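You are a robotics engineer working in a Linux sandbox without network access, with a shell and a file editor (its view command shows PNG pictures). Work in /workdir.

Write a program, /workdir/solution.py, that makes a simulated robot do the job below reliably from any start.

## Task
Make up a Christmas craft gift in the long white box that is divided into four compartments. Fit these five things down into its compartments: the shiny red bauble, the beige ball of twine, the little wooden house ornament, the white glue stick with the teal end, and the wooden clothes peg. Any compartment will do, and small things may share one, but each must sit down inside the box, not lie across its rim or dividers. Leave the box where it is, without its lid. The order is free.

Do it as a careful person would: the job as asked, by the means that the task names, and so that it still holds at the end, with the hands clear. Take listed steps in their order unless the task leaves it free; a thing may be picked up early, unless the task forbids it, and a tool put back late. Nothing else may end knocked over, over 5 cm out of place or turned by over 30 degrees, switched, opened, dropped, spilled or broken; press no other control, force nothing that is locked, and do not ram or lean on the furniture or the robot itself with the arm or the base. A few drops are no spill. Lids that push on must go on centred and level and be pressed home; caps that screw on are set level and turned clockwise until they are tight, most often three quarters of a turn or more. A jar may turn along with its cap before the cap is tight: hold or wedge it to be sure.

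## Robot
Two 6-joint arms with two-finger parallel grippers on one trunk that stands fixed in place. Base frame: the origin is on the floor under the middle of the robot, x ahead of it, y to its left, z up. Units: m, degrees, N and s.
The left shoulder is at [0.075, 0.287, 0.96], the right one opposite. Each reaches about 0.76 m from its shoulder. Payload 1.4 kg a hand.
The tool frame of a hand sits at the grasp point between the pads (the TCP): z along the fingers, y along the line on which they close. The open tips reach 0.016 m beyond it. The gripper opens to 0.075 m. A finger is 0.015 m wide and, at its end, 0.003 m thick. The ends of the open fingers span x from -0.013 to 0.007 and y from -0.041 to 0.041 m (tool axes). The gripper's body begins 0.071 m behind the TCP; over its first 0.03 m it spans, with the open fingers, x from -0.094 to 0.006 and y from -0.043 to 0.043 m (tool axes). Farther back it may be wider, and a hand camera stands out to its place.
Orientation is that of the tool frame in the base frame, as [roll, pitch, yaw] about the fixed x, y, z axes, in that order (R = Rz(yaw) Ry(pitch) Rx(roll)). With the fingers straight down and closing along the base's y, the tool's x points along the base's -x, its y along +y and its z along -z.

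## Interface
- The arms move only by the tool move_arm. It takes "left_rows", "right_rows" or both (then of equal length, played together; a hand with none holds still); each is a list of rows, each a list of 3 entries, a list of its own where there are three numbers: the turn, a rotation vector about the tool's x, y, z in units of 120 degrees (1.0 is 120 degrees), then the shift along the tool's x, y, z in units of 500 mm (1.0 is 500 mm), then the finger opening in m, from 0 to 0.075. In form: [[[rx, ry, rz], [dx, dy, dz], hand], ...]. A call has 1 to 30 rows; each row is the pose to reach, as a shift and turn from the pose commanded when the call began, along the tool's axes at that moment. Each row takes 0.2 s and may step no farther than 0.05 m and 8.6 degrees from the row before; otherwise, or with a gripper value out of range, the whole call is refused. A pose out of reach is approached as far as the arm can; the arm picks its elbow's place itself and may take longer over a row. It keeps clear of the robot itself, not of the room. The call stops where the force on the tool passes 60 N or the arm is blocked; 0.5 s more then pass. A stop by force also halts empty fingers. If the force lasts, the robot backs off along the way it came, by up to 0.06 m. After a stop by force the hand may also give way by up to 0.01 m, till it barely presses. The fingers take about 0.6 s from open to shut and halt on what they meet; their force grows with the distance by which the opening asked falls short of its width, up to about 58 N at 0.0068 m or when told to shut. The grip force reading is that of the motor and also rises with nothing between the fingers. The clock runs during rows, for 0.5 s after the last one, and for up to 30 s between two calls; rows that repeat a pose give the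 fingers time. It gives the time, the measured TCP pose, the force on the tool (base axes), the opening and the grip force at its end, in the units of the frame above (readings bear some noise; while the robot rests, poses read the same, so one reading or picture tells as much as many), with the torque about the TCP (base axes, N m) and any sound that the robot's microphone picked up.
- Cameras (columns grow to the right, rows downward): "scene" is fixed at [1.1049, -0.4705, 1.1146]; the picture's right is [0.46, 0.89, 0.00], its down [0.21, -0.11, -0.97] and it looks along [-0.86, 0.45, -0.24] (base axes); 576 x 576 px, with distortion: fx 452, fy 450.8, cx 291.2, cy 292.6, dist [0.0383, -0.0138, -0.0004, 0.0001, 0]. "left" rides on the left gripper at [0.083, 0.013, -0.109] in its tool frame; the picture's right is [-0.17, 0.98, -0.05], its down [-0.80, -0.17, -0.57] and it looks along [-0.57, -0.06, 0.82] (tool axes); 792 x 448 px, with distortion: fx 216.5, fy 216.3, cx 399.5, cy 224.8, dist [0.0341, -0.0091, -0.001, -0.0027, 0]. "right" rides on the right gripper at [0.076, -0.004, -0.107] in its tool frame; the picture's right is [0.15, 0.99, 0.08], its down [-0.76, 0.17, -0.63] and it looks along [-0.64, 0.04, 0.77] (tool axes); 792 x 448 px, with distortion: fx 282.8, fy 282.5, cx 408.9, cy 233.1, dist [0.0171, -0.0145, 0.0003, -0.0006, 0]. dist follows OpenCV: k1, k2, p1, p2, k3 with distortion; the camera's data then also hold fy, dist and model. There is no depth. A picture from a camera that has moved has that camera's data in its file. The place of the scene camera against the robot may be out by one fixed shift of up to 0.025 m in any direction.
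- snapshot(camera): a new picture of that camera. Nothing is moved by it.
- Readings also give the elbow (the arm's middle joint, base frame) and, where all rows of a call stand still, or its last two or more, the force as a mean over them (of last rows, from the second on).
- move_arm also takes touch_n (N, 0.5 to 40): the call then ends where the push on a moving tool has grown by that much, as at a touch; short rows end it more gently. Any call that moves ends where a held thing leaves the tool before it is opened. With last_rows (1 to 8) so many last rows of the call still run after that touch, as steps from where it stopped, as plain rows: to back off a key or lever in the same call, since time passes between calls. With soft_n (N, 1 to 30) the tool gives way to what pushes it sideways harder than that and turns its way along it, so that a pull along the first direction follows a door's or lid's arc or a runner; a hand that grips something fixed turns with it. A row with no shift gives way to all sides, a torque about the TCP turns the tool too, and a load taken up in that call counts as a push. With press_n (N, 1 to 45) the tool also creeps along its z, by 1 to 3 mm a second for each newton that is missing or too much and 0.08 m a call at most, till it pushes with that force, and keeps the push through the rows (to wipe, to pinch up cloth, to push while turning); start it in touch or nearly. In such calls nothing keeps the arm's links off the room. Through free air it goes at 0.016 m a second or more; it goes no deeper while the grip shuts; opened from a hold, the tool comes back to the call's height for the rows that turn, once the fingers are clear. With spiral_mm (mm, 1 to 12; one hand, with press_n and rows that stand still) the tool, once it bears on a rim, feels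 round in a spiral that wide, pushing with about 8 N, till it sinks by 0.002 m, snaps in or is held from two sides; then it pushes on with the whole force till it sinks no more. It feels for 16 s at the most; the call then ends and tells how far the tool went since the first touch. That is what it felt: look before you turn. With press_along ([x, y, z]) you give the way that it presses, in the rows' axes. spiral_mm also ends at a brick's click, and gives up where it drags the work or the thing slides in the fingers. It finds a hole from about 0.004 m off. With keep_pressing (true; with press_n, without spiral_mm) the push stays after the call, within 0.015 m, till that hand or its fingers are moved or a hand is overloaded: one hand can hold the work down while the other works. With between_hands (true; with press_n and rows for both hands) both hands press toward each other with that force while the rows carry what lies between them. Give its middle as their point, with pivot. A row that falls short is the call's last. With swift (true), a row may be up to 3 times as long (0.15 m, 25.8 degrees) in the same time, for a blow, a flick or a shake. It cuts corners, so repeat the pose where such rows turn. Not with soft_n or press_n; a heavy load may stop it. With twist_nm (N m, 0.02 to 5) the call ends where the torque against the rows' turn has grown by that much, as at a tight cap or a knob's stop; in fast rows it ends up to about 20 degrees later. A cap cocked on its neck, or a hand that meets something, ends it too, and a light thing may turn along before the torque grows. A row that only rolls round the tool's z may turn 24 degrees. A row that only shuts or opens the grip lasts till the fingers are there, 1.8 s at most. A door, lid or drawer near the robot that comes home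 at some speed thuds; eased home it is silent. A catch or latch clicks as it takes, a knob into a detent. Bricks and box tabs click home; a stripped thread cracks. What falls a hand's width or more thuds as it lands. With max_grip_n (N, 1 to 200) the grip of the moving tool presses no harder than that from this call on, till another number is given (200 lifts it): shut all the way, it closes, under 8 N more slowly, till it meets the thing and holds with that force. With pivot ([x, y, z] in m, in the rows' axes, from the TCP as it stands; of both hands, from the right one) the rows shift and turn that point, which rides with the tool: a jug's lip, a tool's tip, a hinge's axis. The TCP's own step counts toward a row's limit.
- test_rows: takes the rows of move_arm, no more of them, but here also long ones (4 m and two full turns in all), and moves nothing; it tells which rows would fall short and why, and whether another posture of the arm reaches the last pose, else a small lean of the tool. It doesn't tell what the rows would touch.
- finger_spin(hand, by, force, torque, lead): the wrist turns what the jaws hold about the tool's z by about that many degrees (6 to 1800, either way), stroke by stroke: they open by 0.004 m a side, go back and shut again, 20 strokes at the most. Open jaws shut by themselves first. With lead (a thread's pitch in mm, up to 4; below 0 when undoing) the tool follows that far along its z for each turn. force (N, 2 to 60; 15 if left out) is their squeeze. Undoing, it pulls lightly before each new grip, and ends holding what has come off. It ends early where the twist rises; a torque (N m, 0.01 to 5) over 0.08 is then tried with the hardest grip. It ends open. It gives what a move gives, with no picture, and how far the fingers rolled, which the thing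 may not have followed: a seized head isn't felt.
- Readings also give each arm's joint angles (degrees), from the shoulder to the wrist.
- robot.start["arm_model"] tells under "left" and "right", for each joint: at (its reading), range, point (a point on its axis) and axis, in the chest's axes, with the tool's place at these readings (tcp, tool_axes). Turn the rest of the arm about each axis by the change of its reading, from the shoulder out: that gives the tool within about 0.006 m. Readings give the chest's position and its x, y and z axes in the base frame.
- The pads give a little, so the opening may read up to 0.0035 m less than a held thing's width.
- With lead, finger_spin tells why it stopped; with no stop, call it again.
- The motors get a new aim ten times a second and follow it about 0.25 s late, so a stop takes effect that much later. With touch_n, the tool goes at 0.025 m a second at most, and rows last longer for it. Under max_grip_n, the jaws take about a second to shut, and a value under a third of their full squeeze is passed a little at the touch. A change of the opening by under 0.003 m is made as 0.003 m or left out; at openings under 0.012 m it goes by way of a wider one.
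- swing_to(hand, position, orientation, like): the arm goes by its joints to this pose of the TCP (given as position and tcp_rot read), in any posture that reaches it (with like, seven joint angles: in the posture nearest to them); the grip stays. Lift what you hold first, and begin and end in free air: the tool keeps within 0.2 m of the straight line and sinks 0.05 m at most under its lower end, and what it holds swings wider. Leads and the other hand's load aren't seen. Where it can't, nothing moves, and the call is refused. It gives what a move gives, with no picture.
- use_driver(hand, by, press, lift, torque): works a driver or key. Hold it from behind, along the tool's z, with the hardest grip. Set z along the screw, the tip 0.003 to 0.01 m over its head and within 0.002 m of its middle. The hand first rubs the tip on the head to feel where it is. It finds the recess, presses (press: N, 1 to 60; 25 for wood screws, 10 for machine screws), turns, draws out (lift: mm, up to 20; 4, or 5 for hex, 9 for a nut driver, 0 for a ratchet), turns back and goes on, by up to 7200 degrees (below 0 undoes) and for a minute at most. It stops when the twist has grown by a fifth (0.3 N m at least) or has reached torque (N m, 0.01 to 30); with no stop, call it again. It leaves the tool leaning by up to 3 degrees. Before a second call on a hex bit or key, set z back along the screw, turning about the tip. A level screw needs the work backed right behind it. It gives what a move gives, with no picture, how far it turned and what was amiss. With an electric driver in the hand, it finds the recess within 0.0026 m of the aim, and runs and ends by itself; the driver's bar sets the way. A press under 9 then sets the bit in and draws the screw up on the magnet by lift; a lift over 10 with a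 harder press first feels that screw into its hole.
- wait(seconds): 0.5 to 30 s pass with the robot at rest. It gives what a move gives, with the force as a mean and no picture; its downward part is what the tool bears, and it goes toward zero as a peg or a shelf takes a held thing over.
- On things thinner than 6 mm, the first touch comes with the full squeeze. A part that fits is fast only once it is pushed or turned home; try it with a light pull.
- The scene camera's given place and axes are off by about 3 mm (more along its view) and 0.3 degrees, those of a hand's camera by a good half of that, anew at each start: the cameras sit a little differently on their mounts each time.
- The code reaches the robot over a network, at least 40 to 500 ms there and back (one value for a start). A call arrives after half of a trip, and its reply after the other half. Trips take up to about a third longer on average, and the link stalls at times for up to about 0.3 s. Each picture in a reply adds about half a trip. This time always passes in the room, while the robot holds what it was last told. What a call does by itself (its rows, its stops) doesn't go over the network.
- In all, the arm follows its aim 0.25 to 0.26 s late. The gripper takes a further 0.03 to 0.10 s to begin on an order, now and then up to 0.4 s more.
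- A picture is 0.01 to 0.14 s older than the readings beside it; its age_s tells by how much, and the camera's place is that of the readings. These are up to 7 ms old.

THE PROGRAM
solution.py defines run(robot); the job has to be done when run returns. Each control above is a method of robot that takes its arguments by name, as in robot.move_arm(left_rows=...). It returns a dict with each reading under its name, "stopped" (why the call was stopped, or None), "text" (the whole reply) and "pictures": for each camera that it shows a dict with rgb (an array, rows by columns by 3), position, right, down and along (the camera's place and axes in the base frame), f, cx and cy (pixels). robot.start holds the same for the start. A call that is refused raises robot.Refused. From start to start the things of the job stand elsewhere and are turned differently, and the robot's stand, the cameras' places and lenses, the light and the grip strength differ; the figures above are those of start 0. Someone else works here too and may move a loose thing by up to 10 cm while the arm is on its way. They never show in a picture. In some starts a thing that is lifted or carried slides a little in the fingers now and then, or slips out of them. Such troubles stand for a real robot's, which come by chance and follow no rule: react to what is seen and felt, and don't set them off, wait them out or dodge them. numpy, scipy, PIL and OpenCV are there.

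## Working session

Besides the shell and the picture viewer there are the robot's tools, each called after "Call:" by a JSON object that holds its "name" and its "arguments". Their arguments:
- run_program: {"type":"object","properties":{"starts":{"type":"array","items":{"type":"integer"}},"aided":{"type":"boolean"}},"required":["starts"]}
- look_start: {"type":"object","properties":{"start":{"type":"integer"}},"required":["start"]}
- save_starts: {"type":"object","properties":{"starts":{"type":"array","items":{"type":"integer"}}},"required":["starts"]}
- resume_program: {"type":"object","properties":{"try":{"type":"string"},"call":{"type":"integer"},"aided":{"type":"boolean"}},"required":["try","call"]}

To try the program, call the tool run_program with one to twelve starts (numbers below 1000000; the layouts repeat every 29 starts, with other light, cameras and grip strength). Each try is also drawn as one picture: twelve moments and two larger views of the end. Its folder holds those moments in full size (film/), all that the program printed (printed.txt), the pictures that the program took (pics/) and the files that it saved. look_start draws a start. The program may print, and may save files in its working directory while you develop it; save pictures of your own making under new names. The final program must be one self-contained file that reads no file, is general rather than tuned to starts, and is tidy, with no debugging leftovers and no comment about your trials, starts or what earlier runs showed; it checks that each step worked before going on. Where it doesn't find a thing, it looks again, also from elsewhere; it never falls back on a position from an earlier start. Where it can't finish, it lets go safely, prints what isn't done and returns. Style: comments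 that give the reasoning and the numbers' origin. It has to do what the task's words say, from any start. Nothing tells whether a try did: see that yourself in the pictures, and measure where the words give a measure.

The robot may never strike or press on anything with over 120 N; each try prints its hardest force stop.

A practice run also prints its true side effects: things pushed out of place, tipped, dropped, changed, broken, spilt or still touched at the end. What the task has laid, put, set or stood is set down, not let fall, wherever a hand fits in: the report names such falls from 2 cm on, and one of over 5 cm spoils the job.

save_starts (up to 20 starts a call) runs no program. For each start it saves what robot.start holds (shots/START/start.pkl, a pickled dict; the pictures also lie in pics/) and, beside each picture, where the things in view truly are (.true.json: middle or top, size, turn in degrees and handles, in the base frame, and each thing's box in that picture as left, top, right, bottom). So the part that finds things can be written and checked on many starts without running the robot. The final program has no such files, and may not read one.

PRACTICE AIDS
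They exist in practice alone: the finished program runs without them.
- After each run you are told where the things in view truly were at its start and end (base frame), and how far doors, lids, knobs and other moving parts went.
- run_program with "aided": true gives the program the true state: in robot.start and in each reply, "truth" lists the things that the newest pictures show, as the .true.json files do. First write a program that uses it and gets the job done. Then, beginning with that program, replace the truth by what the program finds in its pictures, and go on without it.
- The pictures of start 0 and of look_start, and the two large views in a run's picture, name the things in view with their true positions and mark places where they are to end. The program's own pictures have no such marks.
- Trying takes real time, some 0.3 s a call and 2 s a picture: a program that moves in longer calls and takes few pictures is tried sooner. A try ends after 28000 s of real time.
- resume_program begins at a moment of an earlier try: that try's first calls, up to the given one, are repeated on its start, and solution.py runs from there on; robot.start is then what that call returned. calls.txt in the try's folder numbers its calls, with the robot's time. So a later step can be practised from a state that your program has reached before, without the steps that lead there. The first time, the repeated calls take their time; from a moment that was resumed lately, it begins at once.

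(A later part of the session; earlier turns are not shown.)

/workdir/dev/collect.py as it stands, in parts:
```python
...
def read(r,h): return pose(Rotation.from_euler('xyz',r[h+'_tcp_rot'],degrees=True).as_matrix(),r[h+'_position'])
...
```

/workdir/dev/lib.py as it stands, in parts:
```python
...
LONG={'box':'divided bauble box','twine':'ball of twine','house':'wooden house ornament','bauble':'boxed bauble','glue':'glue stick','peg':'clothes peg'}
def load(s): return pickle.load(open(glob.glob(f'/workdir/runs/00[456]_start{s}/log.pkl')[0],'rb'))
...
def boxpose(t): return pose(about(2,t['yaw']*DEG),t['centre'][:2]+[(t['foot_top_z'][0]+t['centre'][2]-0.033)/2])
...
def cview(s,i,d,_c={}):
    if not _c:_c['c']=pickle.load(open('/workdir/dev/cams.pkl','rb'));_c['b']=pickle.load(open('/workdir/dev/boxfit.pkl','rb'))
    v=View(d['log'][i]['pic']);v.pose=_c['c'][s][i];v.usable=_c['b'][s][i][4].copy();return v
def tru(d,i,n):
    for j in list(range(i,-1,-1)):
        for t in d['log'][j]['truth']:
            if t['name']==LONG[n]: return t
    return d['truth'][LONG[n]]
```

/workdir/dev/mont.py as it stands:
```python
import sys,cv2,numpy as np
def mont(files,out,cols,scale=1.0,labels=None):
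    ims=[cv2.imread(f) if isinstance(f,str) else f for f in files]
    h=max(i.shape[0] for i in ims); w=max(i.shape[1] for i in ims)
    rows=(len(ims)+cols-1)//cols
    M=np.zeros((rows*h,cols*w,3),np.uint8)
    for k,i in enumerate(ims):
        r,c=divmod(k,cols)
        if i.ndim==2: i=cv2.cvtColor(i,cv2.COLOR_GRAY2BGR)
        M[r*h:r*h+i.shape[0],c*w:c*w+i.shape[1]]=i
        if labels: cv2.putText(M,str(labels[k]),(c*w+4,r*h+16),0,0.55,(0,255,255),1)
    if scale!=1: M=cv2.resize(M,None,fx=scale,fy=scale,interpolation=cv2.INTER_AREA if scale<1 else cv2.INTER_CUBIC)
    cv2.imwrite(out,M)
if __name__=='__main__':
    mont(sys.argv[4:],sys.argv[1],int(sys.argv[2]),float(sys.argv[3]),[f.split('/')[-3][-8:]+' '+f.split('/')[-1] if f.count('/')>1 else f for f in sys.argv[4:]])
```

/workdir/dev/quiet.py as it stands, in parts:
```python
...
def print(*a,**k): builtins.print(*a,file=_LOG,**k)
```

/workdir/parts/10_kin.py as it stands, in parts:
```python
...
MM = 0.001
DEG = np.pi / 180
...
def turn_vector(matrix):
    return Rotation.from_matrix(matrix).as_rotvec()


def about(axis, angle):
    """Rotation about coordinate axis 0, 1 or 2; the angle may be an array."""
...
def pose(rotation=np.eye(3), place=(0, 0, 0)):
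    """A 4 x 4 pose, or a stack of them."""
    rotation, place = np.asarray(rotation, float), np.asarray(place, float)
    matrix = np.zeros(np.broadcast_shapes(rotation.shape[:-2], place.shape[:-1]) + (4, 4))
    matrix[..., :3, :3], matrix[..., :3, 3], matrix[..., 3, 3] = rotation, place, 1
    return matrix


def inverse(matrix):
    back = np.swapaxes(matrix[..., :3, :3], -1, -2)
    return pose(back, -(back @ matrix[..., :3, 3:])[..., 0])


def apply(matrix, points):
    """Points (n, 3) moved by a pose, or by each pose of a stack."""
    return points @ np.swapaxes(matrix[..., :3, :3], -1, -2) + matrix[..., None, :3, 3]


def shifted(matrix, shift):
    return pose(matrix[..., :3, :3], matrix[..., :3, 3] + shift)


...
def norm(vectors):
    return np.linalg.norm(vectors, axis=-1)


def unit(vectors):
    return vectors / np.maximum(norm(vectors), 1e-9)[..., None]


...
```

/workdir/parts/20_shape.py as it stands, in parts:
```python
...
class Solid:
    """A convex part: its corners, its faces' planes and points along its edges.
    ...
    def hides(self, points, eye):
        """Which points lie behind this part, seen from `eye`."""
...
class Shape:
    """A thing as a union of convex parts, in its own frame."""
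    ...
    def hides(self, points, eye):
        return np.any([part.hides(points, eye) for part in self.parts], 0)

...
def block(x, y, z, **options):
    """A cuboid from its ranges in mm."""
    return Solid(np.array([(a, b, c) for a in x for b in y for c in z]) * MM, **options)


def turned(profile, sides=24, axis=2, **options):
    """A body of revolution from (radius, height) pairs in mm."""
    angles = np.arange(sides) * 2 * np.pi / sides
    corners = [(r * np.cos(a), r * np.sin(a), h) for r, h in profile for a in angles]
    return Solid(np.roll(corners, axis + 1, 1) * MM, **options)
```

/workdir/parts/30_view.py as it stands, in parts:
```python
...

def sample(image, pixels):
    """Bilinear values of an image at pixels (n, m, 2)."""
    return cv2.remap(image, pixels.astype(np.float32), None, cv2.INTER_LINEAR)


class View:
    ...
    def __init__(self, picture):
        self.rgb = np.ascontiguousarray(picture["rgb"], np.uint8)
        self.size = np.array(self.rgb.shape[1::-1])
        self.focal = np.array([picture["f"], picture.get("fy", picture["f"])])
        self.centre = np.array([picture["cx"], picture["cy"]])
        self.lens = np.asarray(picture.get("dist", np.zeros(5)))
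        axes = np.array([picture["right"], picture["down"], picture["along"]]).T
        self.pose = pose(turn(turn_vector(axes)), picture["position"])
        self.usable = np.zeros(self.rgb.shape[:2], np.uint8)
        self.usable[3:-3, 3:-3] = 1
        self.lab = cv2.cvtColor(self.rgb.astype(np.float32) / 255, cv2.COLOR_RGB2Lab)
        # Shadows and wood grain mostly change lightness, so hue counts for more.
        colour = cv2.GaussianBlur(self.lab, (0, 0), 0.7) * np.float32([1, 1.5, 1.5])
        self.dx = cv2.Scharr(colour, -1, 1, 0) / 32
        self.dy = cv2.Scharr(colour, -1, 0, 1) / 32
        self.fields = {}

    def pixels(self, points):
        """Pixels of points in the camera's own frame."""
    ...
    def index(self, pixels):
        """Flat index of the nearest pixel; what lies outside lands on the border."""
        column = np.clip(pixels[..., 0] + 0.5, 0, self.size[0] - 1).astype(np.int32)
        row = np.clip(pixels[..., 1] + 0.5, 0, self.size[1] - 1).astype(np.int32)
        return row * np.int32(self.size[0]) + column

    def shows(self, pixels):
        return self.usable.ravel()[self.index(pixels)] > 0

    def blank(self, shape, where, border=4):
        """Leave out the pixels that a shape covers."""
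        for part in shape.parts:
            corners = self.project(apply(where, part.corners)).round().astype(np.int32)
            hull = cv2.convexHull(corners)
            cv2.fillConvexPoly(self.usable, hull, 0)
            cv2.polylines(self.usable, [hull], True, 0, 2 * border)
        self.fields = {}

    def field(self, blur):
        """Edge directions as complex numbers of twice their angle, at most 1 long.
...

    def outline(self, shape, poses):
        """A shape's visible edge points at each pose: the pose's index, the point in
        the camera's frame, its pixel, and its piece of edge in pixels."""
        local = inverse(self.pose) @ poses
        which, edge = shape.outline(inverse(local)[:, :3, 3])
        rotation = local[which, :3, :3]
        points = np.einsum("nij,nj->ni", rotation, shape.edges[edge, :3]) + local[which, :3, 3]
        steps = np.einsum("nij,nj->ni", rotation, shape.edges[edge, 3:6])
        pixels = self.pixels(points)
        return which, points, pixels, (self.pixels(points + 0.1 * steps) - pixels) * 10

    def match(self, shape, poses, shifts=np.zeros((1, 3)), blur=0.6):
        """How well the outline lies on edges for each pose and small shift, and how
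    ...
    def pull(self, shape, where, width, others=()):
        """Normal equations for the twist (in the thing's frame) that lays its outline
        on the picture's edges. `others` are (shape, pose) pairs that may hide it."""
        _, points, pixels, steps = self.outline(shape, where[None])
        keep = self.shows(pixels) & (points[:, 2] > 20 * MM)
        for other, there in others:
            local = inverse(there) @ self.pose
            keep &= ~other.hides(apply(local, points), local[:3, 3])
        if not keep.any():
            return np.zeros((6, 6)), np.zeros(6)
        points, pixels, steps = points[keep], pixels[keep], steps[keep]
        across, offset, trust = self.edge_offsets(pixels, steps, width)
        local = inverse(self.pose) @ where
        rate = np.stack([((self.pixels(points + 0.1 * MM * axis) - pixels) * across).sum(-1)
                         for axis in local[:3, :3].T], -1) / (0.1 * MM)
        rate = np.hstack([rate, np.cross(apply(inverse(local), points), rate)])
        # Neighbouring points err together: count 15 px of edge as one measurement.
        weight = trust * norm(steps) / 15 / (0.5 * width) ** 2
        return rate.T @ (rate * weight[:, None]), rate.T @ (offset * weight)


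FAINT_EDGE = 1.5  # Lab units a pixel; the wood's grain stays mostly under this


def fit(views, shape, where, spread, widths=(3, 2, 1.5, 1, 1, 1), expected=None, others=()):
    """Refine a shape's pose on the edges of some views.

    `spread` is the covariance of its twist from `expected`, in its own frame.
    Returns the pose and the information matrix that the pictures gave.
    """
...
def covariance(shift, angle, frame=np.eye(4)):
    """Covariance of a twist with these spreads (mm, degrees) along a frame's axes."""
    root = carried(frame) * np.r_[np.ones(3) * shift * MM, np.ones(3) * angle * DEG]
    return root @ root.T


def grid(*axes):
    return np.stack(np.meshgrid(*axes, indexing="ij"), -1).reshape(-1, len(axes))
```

View /workdir/dev/m1.png

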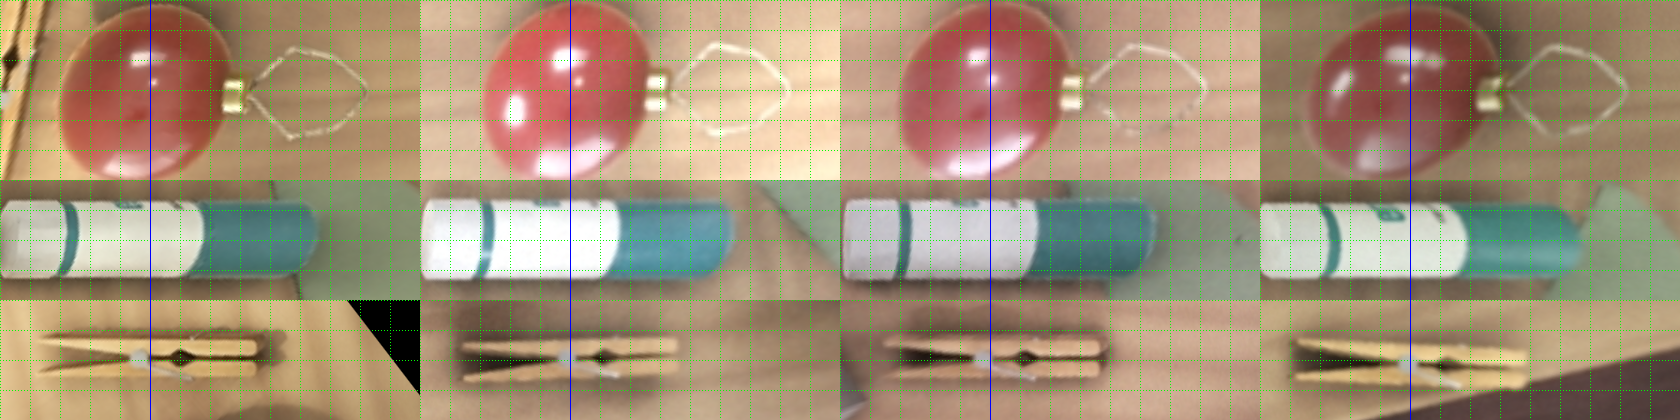

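```bash
cd /workdir; cat > parts/25_things.py <<'E'
def prism(outline, span, axis=2, **options):
    """A flat part: an outline in mm, drawn out along an axis."""
    corners = [np.insert(np.array(corner, float), axis, end) for corner in outline for end in span]
    return Solid(np.array(corners) * MM, **options)


def ring(a, b, count):
    angles = np.arange(count) * 2 * np.pi / count
    return np.c_[a * np.cos(angles), b * np.sin(angles)]


class Thing:
    """What is known of a thing beforehand. Its frame's origin is where it is gripped.

    shape:   what the cameras see; `body` is the part that the first search goes by.
    balls:   (x, y, z, radius) in mm, together filling the room that it needs.
    rests:   the ways it can lie, as (axis, degrees, headings worth telling apart).
    colours: for each colour, points inside it (mm) that show that colour from all sides.
    flats:   the directions across which it has faces for the pads; none if it is round.
    """

    def __init__(self, name, body, trim, balls, rests, colours, flats=()):
        self.name = name
        self.body, self.shape = Shape(*body), Shape(*body, *trim)
        self.balls = np.array(balls, float) * MM
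        self.colours = {colour: np.array(points) * MM for colour, points in colours.items()}
        self.flats = np.array(flats, float).reshape(-1, 3)
        self.rests = []
        for axis, angle, headings in rests:
            rest = pose(about(axis, angle * DEG))
            rest[2, 3] = -apply(rest, self.body.corners)[:, 2].min()
            self.rests.append(pose(about(2, np.arange(headings) * 2 * np.pi / headings)) @ rest)


# All sizes are in mm, measured off calibrated pictures of the things.
GABLE = [(19.5, -28), (28.8, 1.4), (-1, 30.7), (-19.6, 6), (-19.5, -28)]
PEG_HALF = np.array([(-36, 6.6), (-36, 5.2), (-5, 0.6), (36, 0.6), (36, 5.5)])
CORE = np.vstack([np.eye(3), -np.eye(3)])

BAUBLE = Thing(
    "red bauble",
    body=[turned(27.4 * ring(1, 1, 48)[np.arange(-11, 12, 2)], spacing=9 * MM)],
    trim=[turned([(5.7, 26), (5.7, 32)], sides=10, axis=0, spacing=2 * MM),
          prism([(33, 0), (47, 15), (60, 12), (70, 5), (73, 0), (70, -5), (60, -12), (47, -15)],
                (-0.1, 0.1), spacing=3 * MM)],
    balls=[(0, 0, 0, 27.5), (40, 0, 0, 8), (50, 9, 0, 6), (50, -9, 0, 6), (66, 0, 0, 7)],
    rests=[(1, 0, 1)],
    colours={"red": 18 * CORE})
TWINE = Thing(
    "ball of twine",
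    body=[turned([(25, -29.5), (30, -24.5), (31.9, -14.5), (32.5, 0), (31.9, 15.5),
                  (28.8, 25.5), (19, 29)], sides=20),
          turned([(5.8, 29.3), (5.8, 29.4)], sides=12)],
    trim=[],
    balls=[(x, y, z, 19.5) for x, y in ring(12, 12, 8) for z in (-10, 10)],
    rests=[(1, 0, 1), (1, 90, 24)],
    colours={"wound": 18 * CORE})
HOUSE = Thing(
    "wooden house",
    body=[prism(GABLE, (-11.5, 11.5), axis=1, creases=True),
          prism(ring(6, 9.5, 12) + (0.3, -13), (-12.2, -12), axis=1)],
    trim=[],
    balls=([(x, y, z, 0.5) for x, z in GABLE for y in (-11, 11)]
           + [(x, 0, z, 12) for x, z in ((-8, -16), (9, -16), (-8, 3), (15, 0), (0, 14))]
           + [(0, -10, 48, 6), (0, 10, 48, 6), (0, 0, 59, 7)]),
    rests=[(0, 0, 36), (0, 90, 36), (0, -90, 36), (1, -90, 36), (1, 72.5, 36),
           (1, 135.5, 36), (1, -127, 36)],
    colours={"wood": CORE * (12, 5, 8) + (2, 0, 7)},
    flats=[(0, 1, 0), (0.99, 0, -0.15)])
GLUE = Thing(
    "glue stick",
    body=[turned([(12.4, -47.5), (12.4, 47.5)], sides=16, axis=0)],
    trim=[],
    balls=[(x, 0, 0, 12.5) for x in np.linspace(-38, 38, 7)],
    rests=[(1, 0, 60)],
    colours={"teal": [(x, 0, 0) for x in (22, 28, 34, 40)],
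             "white": [(x, 0, 0) for x in (-20, -14, -8, -2)]})
PEG = Thing(
    "clothes peg",
    body=[prism(PEG_HALF * (1, side), (-3, 4.5)) for side in (1, -1)],
    trim=[],
    balls=[(x, 0, 0, 6) for x in np.linspace(-33, 33, 9)],
    rests=[(0, 0, 72), (0, 90, 36)],
    colours={"wood": [(x, y, 2) for x in (-12, 18, 26) for y in (-3.8, 3.8)],
             "marked": [(x, 0, 2) for x in (-22, -12, -2, 10)]},
    flats=[(0, 1, 0), (0, 0, 1)])

# The box's frame: the origin under its middle, on the table, x along its length.
BOX_X, BOX_Y, BOX_TOP, WALL, FLOOR = 135, 64.7, 65.5, 1.6, 1.3
DIVIDER_PITCH, DIVIDER_TOP, DIVIDER = 67, 57, 2.2
BOX = Shape(
    *[block((-BOX_X, BOX_X), (s * BOX_Y, s * (BOX_Y - WALL)), (0, BOX_TOP), spacing=8 * MM)
      for s in (1, -1)],
    *[block((s * BOX_X, s * (BOX_X - WALL)), (-BOX_Y, BOX_Y), (0, BOX_TOP), spacing=8 * MM)
      for s in (1, -1)],
    *[block((x - DIVIDER / 2, x + DIVIDER / 2), (WALL - BOX_Y, BOX_Y - WALL),
            (FLOOR, DIVIDER_TOP), spacing=8 * MM) for x in (-DIVIDER_PITCH, 0, DIVIDER_PITCH)],
    block((-BOX_X, BOX_X), (-BOX_Y, BOX_Y), (0, FLOOR), drawn=False))

# A finger is a wedge. Its sections in mm: (tool z, back x, front x, thickness).
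FINGER = [(16, -8, 6.2, 1.6), (-12, -30, 6.7, 5.5), (-40, -52, 5.7, 17.8), (-54, -96, 5.7, 23)]


def finger_section(section, gap, side):
    z, back, front, thickness = section
    return np.array([(x, side * (gap / MM / 2 + 1 + y), z)
                     for x in (back, front) for y in (0, thickness)]) * MM


def gripper_shape(gap):
    """The gripper as its own camera sees it; only the fingers' lower parts have edges."""
    parts = [block((-90, 6), (-gap / MM / 2 - 25, gap / MM / 2 + 25), (-75, -61), drawn=False),
             block((-90, 0), (-50, 50), (-140, -70), drawn=False)]
    for side in (1, -1):
        sections = [finger_section(s, gap, side) for s in FINGER + [(-66, -96, 5.7, 23)]]
        for k, (low, high) in enumerate(zip(sections, sections[1:])):
            part = Solid(np.vstack([low, high]), 2 * MM, drawn=k < 2)
            edges = part.edges
            part.edges = edges[((edges[:, 5] != 0) | (edges[:, 2] > 0)) & (edges[:, 0] > -40 * MM)]
            parts.append(part)
    return Shape(*parts)


E
python3 - <<'E'
s=open('/workdir/parts/30_view.py').read()
s=s.replace('''    def outline(self, shape, poses):''','''    def colour(self, name):
        """How much each pixel looks like a colour or texture (0 to 1). Hues are taken
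        against the table's, the commonest warm one, which undoes the camera's cast."""
        if not self.colours:
            logs = np.log(cv2.GaussianBlur(self.rgb.astype(np.float32), (0, 0), 0.8) + 4)
            red, blue = logs[..., 0] - logs[..., 1], logs[..., 2] - logs[..., 1]
            light = logs.mean(-1)
            table = self.usable > 0
            table &= light > np.percentile(light[table], 25)
            table &= red - blue > np.median((red - blue)[table])
            red, blue = red - np.median(red[table]), blue - np.median(blue[table])
            detail = cv2.GaussianBlur(np.abs(light - cv2.GaussianBlur(light, (0, 0), 2)), (0, 0), 2)
            self.colours = {
                "red": ramp(red, 0.2, 0.4) * ramp(blue, -0.05, 0.1),
                "teal": ramp(-red, 0.3, 0.5) * ramp(blue, 0.15, 0.3),
                "white": ramp(blue - red, 0.15, 0.35) * ramp(-red, 0.55, 0.4),
                "wood": ramp(np.abs(red), 0.3, 0.18) * ramp(np.abs(blue), 0.36, 0.22),
                "wound": ramp(np.abs(red + 0.05), 0.35, 0.25) * ramp(detail, 0.002, 0.008),
                "marked": ramp(detail, 0.005, 0.03)}
        return self.colours[name].ravel()

    def outline(self, shape, poses):''')
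s=s.replace("        self.fields = {}\n\n    def pixels","        self.fields, self.colours = {}, {}\n\n    def pixels")
s=s.replace("FAINT_EDGE = 1.5  # Lab units a pixel; the wood's grain stays mostly under this\n\n\n","")
s=s.replace('''def sample(image''','''FAINT_EDGE = 1.5  # Lab units a pixel; the wood's grain stays mostly under this


def ramp(value, zero, one):
    return np.clip((value - zero) / (one - zero), 0, 1)


def sample(image''')
open('/workdir/parts/30_view.py','w').write(s)
E
cat > parts/40_find.py <<'E'
# ------------------------------------------------------------ finding things

def resting_spread(where, height=0.3, lean=0.1):
    """Covariance for a thing that may slide and turn on a level top."""
    return covariance(np.array([6, 6, height]), np.array([lean, lean, 8]),
                      pose(where[:3, :3].T))


def likeness(views, thing, where, others=()):
    """How well the views bear out a thing at a pose (about 0.5 at best), and how many
    views' worth of it they have in sight. Both outline and colours have to agree."""
    edges = seen = 0.0
    colours = np.zeros((len(thing.colours), 2))
    for view in views:
        _, points, pixels, steps = view.outline(thing.body, where[None])
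        share = norm(steps) / norm(steps).sum() * view.has_in_sight(points, others)
        across = unit(steps) @ [-1j, -1]
        edges += (view.field(0.8)[view.index(pixels)] * across ** 2).real @ share
        seen += share.sum()
        for k, (colour, inside) in enumerate(thing.colours.items()):
            points = apply(inverse(view.pose) @ where, inside)
            shown = view.has_in_sight(points, others)
            colours[k] += view.colour(colour)[view.index(view.pixels(points))] @ shown, shown.sum()
    agreement = (colours[:, 0] + 0.25) / (colours[:, 1] + 0.5)
    return edges / (seen + 0.1 * len(views)) * ramp(agreement.min(), 0.05, 0.7), seen


def search(views, thing, low, high, height, rests, others=(), tries=12):
    """Look for a thing lying at a height, between two corners on the table.
    Returns (likeness, pose) of the best places, best first."""
    step, cell = 3.5 * MM, 12
    offsets = (np.arange(cell) - (cell - 1) / 2) * step
    shifts = grid(offsets, offsets, [0])
    count = np.ceil((np.array(high) - low) / (cell * step)).astype(int)
    middles = grid(*[(a + b) / 2 + (np.arange(n) - (n - 1) / 2) * cell * step
                     for a, b, n in zip(low, high, count)], [height])
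    peaks = []
    for middle in middles:
        poses = shifted(rests, middle)
        score, seen = np.zeros((2, len(poses), len(shifts)))
        for view in views:
            if view.has_in_sight(apply(inverse(view.pose), middle + shifts[::11]), others).any():
                matched = view.match(thing.body, poses, shifts, 1.3)
                score, seen = score + matched[0], seen + matched[1]
        score /= seen + 0.25 * len(views)
        for _ in range(2):
            k, j = np.unravel_index(score.argmax(), score.shape)
            peaks.append((score[k, j], shifted(poses[k], shifts[j])))
            # The runner-up has to differ: an outline may fit both ways round.
            alike = np.einsum("nij,ij->n", poses[:, :3, :3], poses[k, :3, :3]) > 2
            score[np.ix_(alike, norm(shifts - shifts[j]) < 15 * MM)] = -1
    peaks.sort(key=lambda peak: -peak[0])
    peaks = [(likeness(views, thing, where, others)[0], where) for _, where in peaks[:5 * tries]]
    peaks.sort(key=lambda peak: -peak[0])
    found = []
    for _, where in peaks[:tries]:
        where, _ = fit(views, thing.body, where, resting_spread(where, 1.5), (2, 1.5, 1, 1),
                       others=others)
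        found.append((likeness(views, thing, where, others)[0], where))
    return sorted(found, key=lambda peak: -peak[0])


E
python3 - <<'E'
s=open('/workdir/parts/30_view.py').read()
s=s.replace('''    def blank(self''','''    def has_in_sight(self, points, others=()):
        """Which points (camera's frame) show; `others` are (shape, pose) pairs in the way."""
        shown = self.shows(self.pixels(points)) & (points[:, 2] > 20 * MM)
        for shape, where in others:
            local = inverse(where) @ self.pose
            shown[shown] = ~shape.hides(apply(local, points[shown]), local[:3, 3])
        return shown

    def blank(self''')
s=s.replace('''        keep = self.shows(pixels) & (points[:, 2] > 20 * MM)
        for other, there in others:
            local = inverse(there) @ self.pose
            keep &= ~other.hides(apply(local, points), local[:3, 3])
''','''        keep = self.has_in_sight(points, others)
''').replace(''' `others` are (shape, pose) pairs that may hide it."""''','"""')
open('/workdir/parts/30_view.py','w').write(s)
E
cat >> dev/lib.py <<'E'
TH=dict(bauble=BAUBLE,twine=TWINE,glue=GLUE,house=HOUSE,peg=PEG)
def tpose2(t,n,z):
    T=pose(about(2,(t['yaw']+dict(glue=90,house=-30).get(n,0))*DEG),t['centre'][:2]+[z])
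    return T@pose(place=(dict(bauble=-0.023,house=-0.002).get(n,0),0,0))@TH[n].rests[0][0]
E
cat > dev/t_find.py <<'E'
from lib import *
def work(s):
    d=load(s);I=[i for i,l in enumerate(d['log']) if l['tag']=='survey'];V=[cview(s,i,d) for i in I];B=boxpose(d['truth'][LONG['box']])
    others=[(BOX,B)];o=f'{s:2d}'
    for n,th in TH.items():
        t0=time.time();F=search(V,th,(0.27,-0.47),(0.8,0.5),B[2,3],th.rests[0],others)
        T=tpose2(tru(d,I[0],n),n,B[2,3]);W=F[0][1]
        nx=max([f[0] for f in F if norm(f[1][:3,3]-W[:3,3])>0.04]+[0])
        o+=f' | {n} {F[0][0]:.2f}/{nx:.2f} e{norm((W-T)[:2,3])/MM:4.1f}'+(f' a{turn_vector(W[:3,:3]@T[:3,:3].T)[2]/DEG:4.0f}' if len(th.rests[0])>1 else '')+f' {time.time()-t0:.0f}s'
        others.append((th.body,W))
    print(o,flush=True)
if __name__=='__main__':
    from multiprocessing import Pool
    Pool(2).map(work,range(14),1)
E
python3 dev/t_find.py
```

```text
 1 | bauble 0.39/0.00 e 2.9 2s | twine 0.37/0.15 e 2.5 2s | glue 0.50/0.26 e 3.2 a   1 12s | house 0.33/0.19 e 2.3 a   1 11s | peg 0.25/0.23 e161.7 a -16 15s
 0 | bauble 0.47/0.01 e 0.8 2s | twine 0.39/0.15 e 1.1 2s | glue 0.54/0.24 e 1.7 a  -0 12s | house 0.39/0.21 e 0.6 a   2 12s | peg 0.27/0.24 e450.4 a 166 17s
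 3 | bauble 0.44/0.00 e 0.6 2s | twine 0.38/0.17 e 0.4 2s | glue 0.18/0.09 e 1.6 a  -6 12s | house 0.32/0.22 e 0.6 a   0 11s | peg 0.31/0.24 e293.3 a  89 16s
 2 | bauble 0.50/0.01 e 1.8 2s | twine 0.39/0.17 e 1.4 2s | glue 0.55/0.22 e 0.7 a   0 13s | house 0.33/0.18 e 0.7 a   1 11s | peg 0.27/0.25 e196.7 a -88 17s
 5 | bauble 0.45/0.16 e 1.6 2s | twine 0.43/0.17 e 0.9 2s | glue 0.50/0.00 e 2.4 a  -0 12s | house 0.32/0.20 e 0.9 a  -3 11s | peg 0.30/0.28 e786.2 a -13 16s
 4 | bauble 0.27/0.00 e 1.8 2s | twine 0.40/0.14 e 1.1 2s | glue 0.29/0.15 e 2.7 a  -5 12s | house 0.31/0.16 e 1.2 a  -1 11s | peg 0.27/0.24 e421.9 a-171 18s
 6 | bauble 0.41/0.01 e 1.3 2s | twine 0.48/0.16 e 1.5 2s | glue 0.53/0.21 e 0.4 a   0 12s | house 0.38/0.22 e 2.2 a  -0 11s | peg 0.27/0.25 e255.3 a -81 18s
 7 | bauble 0.40/0.12 e 1.0 2s | twine 0.39/0.16 e 0.6 2s | glue 0.46/0.18 e 0.6 a  -1 12s | house 0.30/0.20 e 2.0 a   9 12s | peg 0.27/0.27 e511.2 a  47 17s
 8 | bauble 0.40/0.00 e 1.6 2s | twine 0.42/0.13 e 1.6 2s | glue 0.55/0.14 e 1.9 a   0 12s | house 0.37/0.22 e 1.7 a  -0 11s | peg 0.24/0.21 e271.0 a  70 17s
 9 | bauble 0.38/0.04 e 1.4 2s | twine 0.37/0.16 e 0.5 2s | glue 0.56/0.23 e 0.6 a  -0 12s | house 0.27/0.20 e 0.4 a   1 11s | peg 0.31/0.27 e416.6 a -71 17s
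11 | bauble 0.29/0.01 e 2.4 2s | twine 0.19/0.18 e55.3 2s | glue 0.50/0.18 e 3.0 a  -0 12s | house 0.31/0.19 e 2.8 a   1 11s | peg 0.23/0.20 e218.3 a   5 17s
10 | bauble 0.49/0.02 e 0.4 2s | twine 0.42/0.17 e 1.1 2s | glue 0.59/0.21 e 1.5 a  -0 13s | house 0.27/0.16 e 0.8 a  -0 12s | peg 0.23/0.23 e782.6 a-176 17s
13 | bauble 0.47/0.01 e 0.9 2s | twine 0.44/0.17 e 0.9 2s | glue 0.51/0.15 e 0.7 a   1 12s | house 0.34/0.26 e 1.2 a   1 11s | peg 0.21/0.20 e 2.3 a   1 17s
12 | bauble 0.48/0.00 e 1.6 2s | twine 0.21/0.17 e 1.6 2s | glue 0.25/0.16 e 0.6 a   0 13s | house 0.34/0.21 e 1.2 a   2 12s | peg 0.28/0.23 e770.0 a 116 18s
```

```bash
cd /workdir && ls -la . parts dev && cat parts/10_kin.py parts/20_shape.py
```

```text
.:
total 48
drwxr-xr-x  8 agent agent 4096 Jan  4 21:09 .
drwxr-xr-x 22 root  root  4096 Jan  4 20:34 ..
drwxr-xr-x  2 agent agent 4096 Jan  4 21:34 dev
drwxr-xr-x  2 agent agent 4096 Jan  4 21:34 parts
drwxr-xr-x  2 agent agent 4096 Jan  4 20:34 pics
drwxr-xr-x 17 agent agent 4096 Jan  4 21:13 runs
drwxr-xr-x 42 agent agent 4096 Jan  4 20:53 shots
-rw-r--r--  1 agent agent 8716 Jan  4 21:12 solution.py
drwxr-xr-x  3 agent agent 4096 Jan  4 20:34 start0

dev:
total 117496
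drwxr-xr-x 2 agent agent      4096 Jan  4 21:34 .
drwxr-xr-x 8 agent agent      4096 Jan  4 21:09 ..
-rw-r--r-- 1 agent agent       511 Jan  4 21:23 armerr.py
-rw-r--r-- 1 agent agent      2593 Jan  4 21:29 armerr2.py
-rw-r--r-- 1 agent agent      1463 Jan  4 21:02 base0.py
-rw-r--r-- 1 agent agent 118699457 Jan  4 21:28 boxfit.pkl
-rw-r--r-- 1 agent agent      2135 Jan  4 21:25 boxfit.py
-rw-r--r-- 1 agent agent     53618 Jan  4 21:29 cams.pkl
-rw-r--r-- 1 agent agent       926 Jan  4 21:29 cams.py
-rw-r--r-- 1 agent agent      3822 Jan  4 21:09 collect.py
-rw-r--r-- 1 agent agent      1417 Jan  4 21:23 dims.py
-rw-r--r-- 1 agent agent      1286 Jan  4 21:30 fing.py
-rw-r--r-- 1 agent agent      1058 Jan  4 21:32 fing2.py
-rw-r--r-- 1 agent agent      1423 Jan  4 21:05 grip.py
-rw-r--r-- 1 agent agent       575 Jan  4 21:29 house1.py
-rw-r--r-- 1 agent agent      1670 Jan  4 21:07 kin_check.py
-rw-r--r-- 1 agent agent      2198 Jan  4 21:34 lib.py
-rw-r--r-- 1 agent agent    790718 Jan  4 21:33 m1.png
-rw-r--r-- 1 agent agent    664073 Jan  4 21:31 m2.png
-rw-r--r-- 1 agent agent       866 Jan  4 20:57 mont.py
-rw-r--r-- 1 agent agent       105 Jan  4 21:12 quiet.py
-rw-r--r-- 1 agent agent       836 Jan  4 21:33 rect.py
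-rw-r--r-- 1 agent agent      1330 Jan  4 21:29 shapes0.py
-rw-r--r-- 1 agent agent      1577 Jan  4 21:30 shapes1.py
-rw-r--r-- 1 agent agent      2253 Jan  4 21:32 shapes2.py
-rw-r--r-- 1 agent agent       775 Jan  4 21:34 t_find.py
-rw-r--r-- 1 agent agent       465 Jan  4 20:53 tr.py

parts:
total 44
drwxr-xr-x 2 agent agent  4096 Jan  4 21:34 .
drwxr-xr-x 8 agent agent  4096 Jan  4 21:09 ..
-rw-r--r-- 1 agent agent  4826 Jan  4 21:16 10_kin.py
-rw-r--r-- 1 agent agent  3601 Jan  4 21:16 20_shape.py
-rw-r--r-- 1 agent agent  5855 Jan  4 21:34 25_things.py
-rw-r--r-- 1 agent agent 11006 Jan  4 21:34 30_view.py
-rw-r--r-- 1 agent agent  3275 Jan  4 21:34 40_find.py
import numpy as np
import cv2
from scipy.spatial import ConvexHull
from scipy.spatial.transform import Rotation

# ------------------------------------------------------------------ geometry

MM = 0.001
DEG = np.pi / 180
UP = np.array([0.0, 0.0, 1.0])


def turn(vector):
    """Rotation matrix (or a stack of them) of a rotation vector in radians."""
    return Rotation.from_rotvec(vector).as_matrix()


def turn_vector(matrix):
    return Rotation.from_matrix(matrix).as_rotvec()


def about(axis, angle):
    """Rotation about coordinate axis 0, 1 or 2; the angle may be an array."""
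    angle = np.asarray(angle, float)
    i, j = (axis + 1) % 3, (axis + 2) % 3
    matrix = np.zeros(angle.shape + (3, 3))
    matrix[..., axis, axis] = 1
    matrix[..., i, i] = matrix[..., j, j] = np.cos(angle)
    matrix[..., j, i] = np.sin(angle)
    matrix[..., i, j] = -np.sin(angle)
    return matrix


def pose(rotation=np.eye(3), place=(0, 0, 0)):
    """A 4 x 4 pose, or a stack of them."""
    rotation, place = np.asarray(rotation, float), np.asarray(place, float)
    matrix = np.zeros(np.broadcast_shapes(rotation.shape[:-2], place.shape[:-1]) + (4, 4))
    matrix[..., :3, :3], matrix[..., :3, 3], matrix[..., 3, 3] = rotation, place, 1
    return matrix


def inverse(matrix):
    back = np.swapaxes(matrix[..., :3, :3], -1, -2)
    return pose(back, -(back @ matrix[..., :3, 3:])[..., 0])


def apply(matrix, points):
    """Points (n, 3) moved by a pose, or by each pose of a stack."""
    return points @ np.swapaxes(matrix[..., :3, :3], -1, -2) + matrix[..., None, :3, 3]


def shifted(matrix, shift):
    return pose(matrix[..., :3, :3], matrix[..., :3, 3] + shift)


def twist(six):
    """The pose of a shift (first three numbers) and a rotation vector."""
    return pose(turn(six[..., 3:]), six[..., :3])


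def untwist(matrix):
    return np.concatenate([matrix[..., :3, 3], turn_vector(matrix[..., :3, :3])], -1)


def norm(vectors):
    return np.linalg.norm(vectors, axis=-1)


def unit(vectors):
    return vectors / np.maximum(norm(vectors), 1e-9)[..., None]


def wrap(angle):
    return (angle + np.pi) % (2 * np.pi) - np.pi


# ---------------------------------------------------------------- kinematics
# Lengths and ranges are those of robot.start["arm_model"]. The six joints are
# kept in radians, in the right arm's sense, with the fifth at 0 when straight.

SIDE = {"left": 1, "right": -1}
SHOULDER_OUT, UPPER_ARM, FOREARM, WRIST_LINK = 0.02, 0.2639, 0.2523, 0.0738
ELBOW_STRAIGHT = 13.83 * DEG
WRIST_TO_TCP = np.array([0.044, 0.0, 0.1667])
JOINT_LOW = np.array([-148, -88, 14, -88, -88, -118]) * DEG
JOINT_HIGH = np.array([148, 118, 175, 88, 88, 118]) * DEG


def arm_base(hand):
    return np.array([0.06, 0.3 * SIDE[hand], 0.96])


def read_joints(reply, hand):
    joints = (np.delete(reply[hand + "_joint angles"], 2) - [0, 0, 0, 0, 90, 0]) * DEG
    joints[[0, 4, 5]] *= -SIDE[hand]
    return joints


def forward(hand, joints):
    """Tool pose of joint angles (..., 6)."""
    q = np.moveaxis(np.asarray(joints), -1, 0)
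    pitch = q[1] + q[2] + q[3]
    links = ((UPPER_ARM, q[1]), (FOREARM, q[1] + q[2] - ELBOW_STRAIGHT), (WRIST_LINK, pitch))
    out = SHOULDER_OUT + sum(length * np.sin(angle) for length, angle in links)
    up = sum(length * np.cos(angle) for length, angle in links)
    wrist = arm_base(hand) + np.stack([out * np.cos(q[0]), out * np.sin(q[0]), up], -1)
    rotation = about(2, q[0]) @ about(1, pitch) @ about(0, q[4]) @ about(2, q[5])
    return pose(rotation, wrist + rotation @ WRIST_TO_TCP)


def backward(hand, tool):
    """Elbow-up joint angles of tool poses (..., 4, 4). Beyond reach the elbow
    comes out straight, which joint_room reports as no room."""
    rotation = tool[..., :3, :3]
    wrist = tool[..., :3, 3] - rotation @ WRIST_TO_TCP - arm_base(hand)
    heading = np.arctan2(wrist[..., 1], wrist[..., 0])
    rest = about(2, -heading) @ rotation
    pitch = np.arctan2(rest[..., 0, 2], rest[..., 2, 2]) % (2 * np.pi)
    side = -np.arcsin(np.clip(rest[..., 1, 2], -1, 1))
    roll = np.arctan2(rest[..., 1, 0], rest[..., 1, 1])
    out = norm(wrist[..., :2]) - SHOULDER_OUT - WRIST_LINK * np.sin(pitch)
    up = wrist[..., 2] - WRIST_LINK * np.cos(pitch)
    cosine = (out ** 2 + up ** 2 - UPPER_ARM ** 2 - FOREARM ** 2) / (2 * UPPER_ARM * FOREARM)
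    bend = np.arccos(np.clip(cosine, -1, 1))
    shoulder = np.arctan2(out, up) - np.arctan2(FOREARM * np.sin(bend),
                                                UPPER_ARM + FOREARM * np.cos(bend))
    elbow = bend + ELBOW_STRAIGHT
    return np.stack([heading, shoulder, elbow, pitch - shoulder - elbow, side, roll], -1)


def joint_room(joints):
    """The angle by which the most cramped joint is short of its end."""
    return np.minimum(joints - JOINT_LOW, JOINT_HIGH - joints).min(-1)


# -------------------------------------------------------------------- shapes

class Solid:
    """A convex part: its corners, its faces' planes and points along its edges.

    An edge shows where it is the part's outline. With `creases`, a sharp edge
    also shows between two visible faces.
    """

    def __init__(self, corners, spacing=5 * MM, creases=False, drawn=True):
        hull = ConvexHull(corners)
        self.corners = hull.points[hull.vertices]
        self.planes = np.unique(hull.equations.round(6) + 0.0, axis=0)
        rows = [np.zeros((0, 13))]
        for face, neighbours in enumerate(hull.neighbors if drawn else ()):
            for k, other in enumerate(neighbours):
                one, two = hull.equations[[face, other], :3]
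                if other > face and one @ two < 0.9999:
                    a, b = hull.points[np.delete(hull.simplices[face], k)]
                    count = max(1, round(norm(b - a) / spacing))
                    step = (b - a) / count
                    sharp = creases and one @ two < np.cos(35 * DEG)
                    rows += [np.r_[a + (i + 0.5) * step, step, one, two, sharp]
                             for i in range(count)]
        self.edges = np.vstack(rows)

    def distance(self, points):
        """Signed distance to the nearest face's plane; never more than the true one."""
        return (points @ self.planes[:, :3].T + self.planes[:, 3]).max(-1)

    def hides(self, points, eye):
        """Which points lie behind this part, seen from `eye`."""
        start = points @ self.planes[:, :3].T + self.planes[:, 3] + 0.2 * MM
        rate = (eye - points) @ self.planes[:, :3].T
        crossing = -start / np.where(rate == 0, 1e-12, rate)
        enter = np.where(rate < 0, crossing, 0).max(-1)
        leave = np.where(rate >= 0, crossing, 1).min(-1)
        return np.maximum(enter, 0) < leave


class Shape:
    """A thing as a union of convex parts, in its own frame."""

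    def __init__(self, *parts):
        self.parts = parts
        self.corners = np.vstack([part.corners for part in parts])
        self.edges = np.vstack([part.edges for part in parts])
        self.owner = np.concatenate([[k] * len(part.edges) for k, part in enumerate(parts)])

    def distance(self, points):
        return np.min([part.distance(points) for part in self.parts], 0)

    def hides(self, points, eye):
        return np.any([part.hides(points, eye) for part in self.parts], 0)

    def outline(self, eyes):
        """The edge points seen from each of `eyes`: eye's index, edge point's index."""
        points, one, two = self.edges[:, :3], self.edges[:, 6:9], self.edges[:, 9:12]
        first = eyes @ one.T > (points * one).sum(-1)
        second = eyes @ two.T > (points * two).sum(-1)
        which, edge = np.nonzero((first != second) | (first & (self.edges[:, 12] > 0)))
        for k, part in enumerate(self.parts):
            hidden = self.owner[edge] != k
            hidden[hidden] = part.hides(points[edge[hidden]], eyes[which[hidden]])
            which, edge = which[~hidden], edge[~hidden]
        return which, edge


def block(x, y, z, **options):
    """A cuboid from its ranges in mm."""
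    return Solid(np.array([(a, b, c) for a in x for b in y for c in z]) * MM, **options)


def turned(profile, sides=24, axis=2, **options):
    """A body of revolution from (radius, height) pairs in mm."""
    angles = np.arange(sides) * 2 * np.pi / sides
    corners = [(r * np.cos(a), r * np.sin(a), h) for r, h in profile for a in angles]
    return Solid(np.roll(corners, axis + 1, 1) * MM, **options)
```

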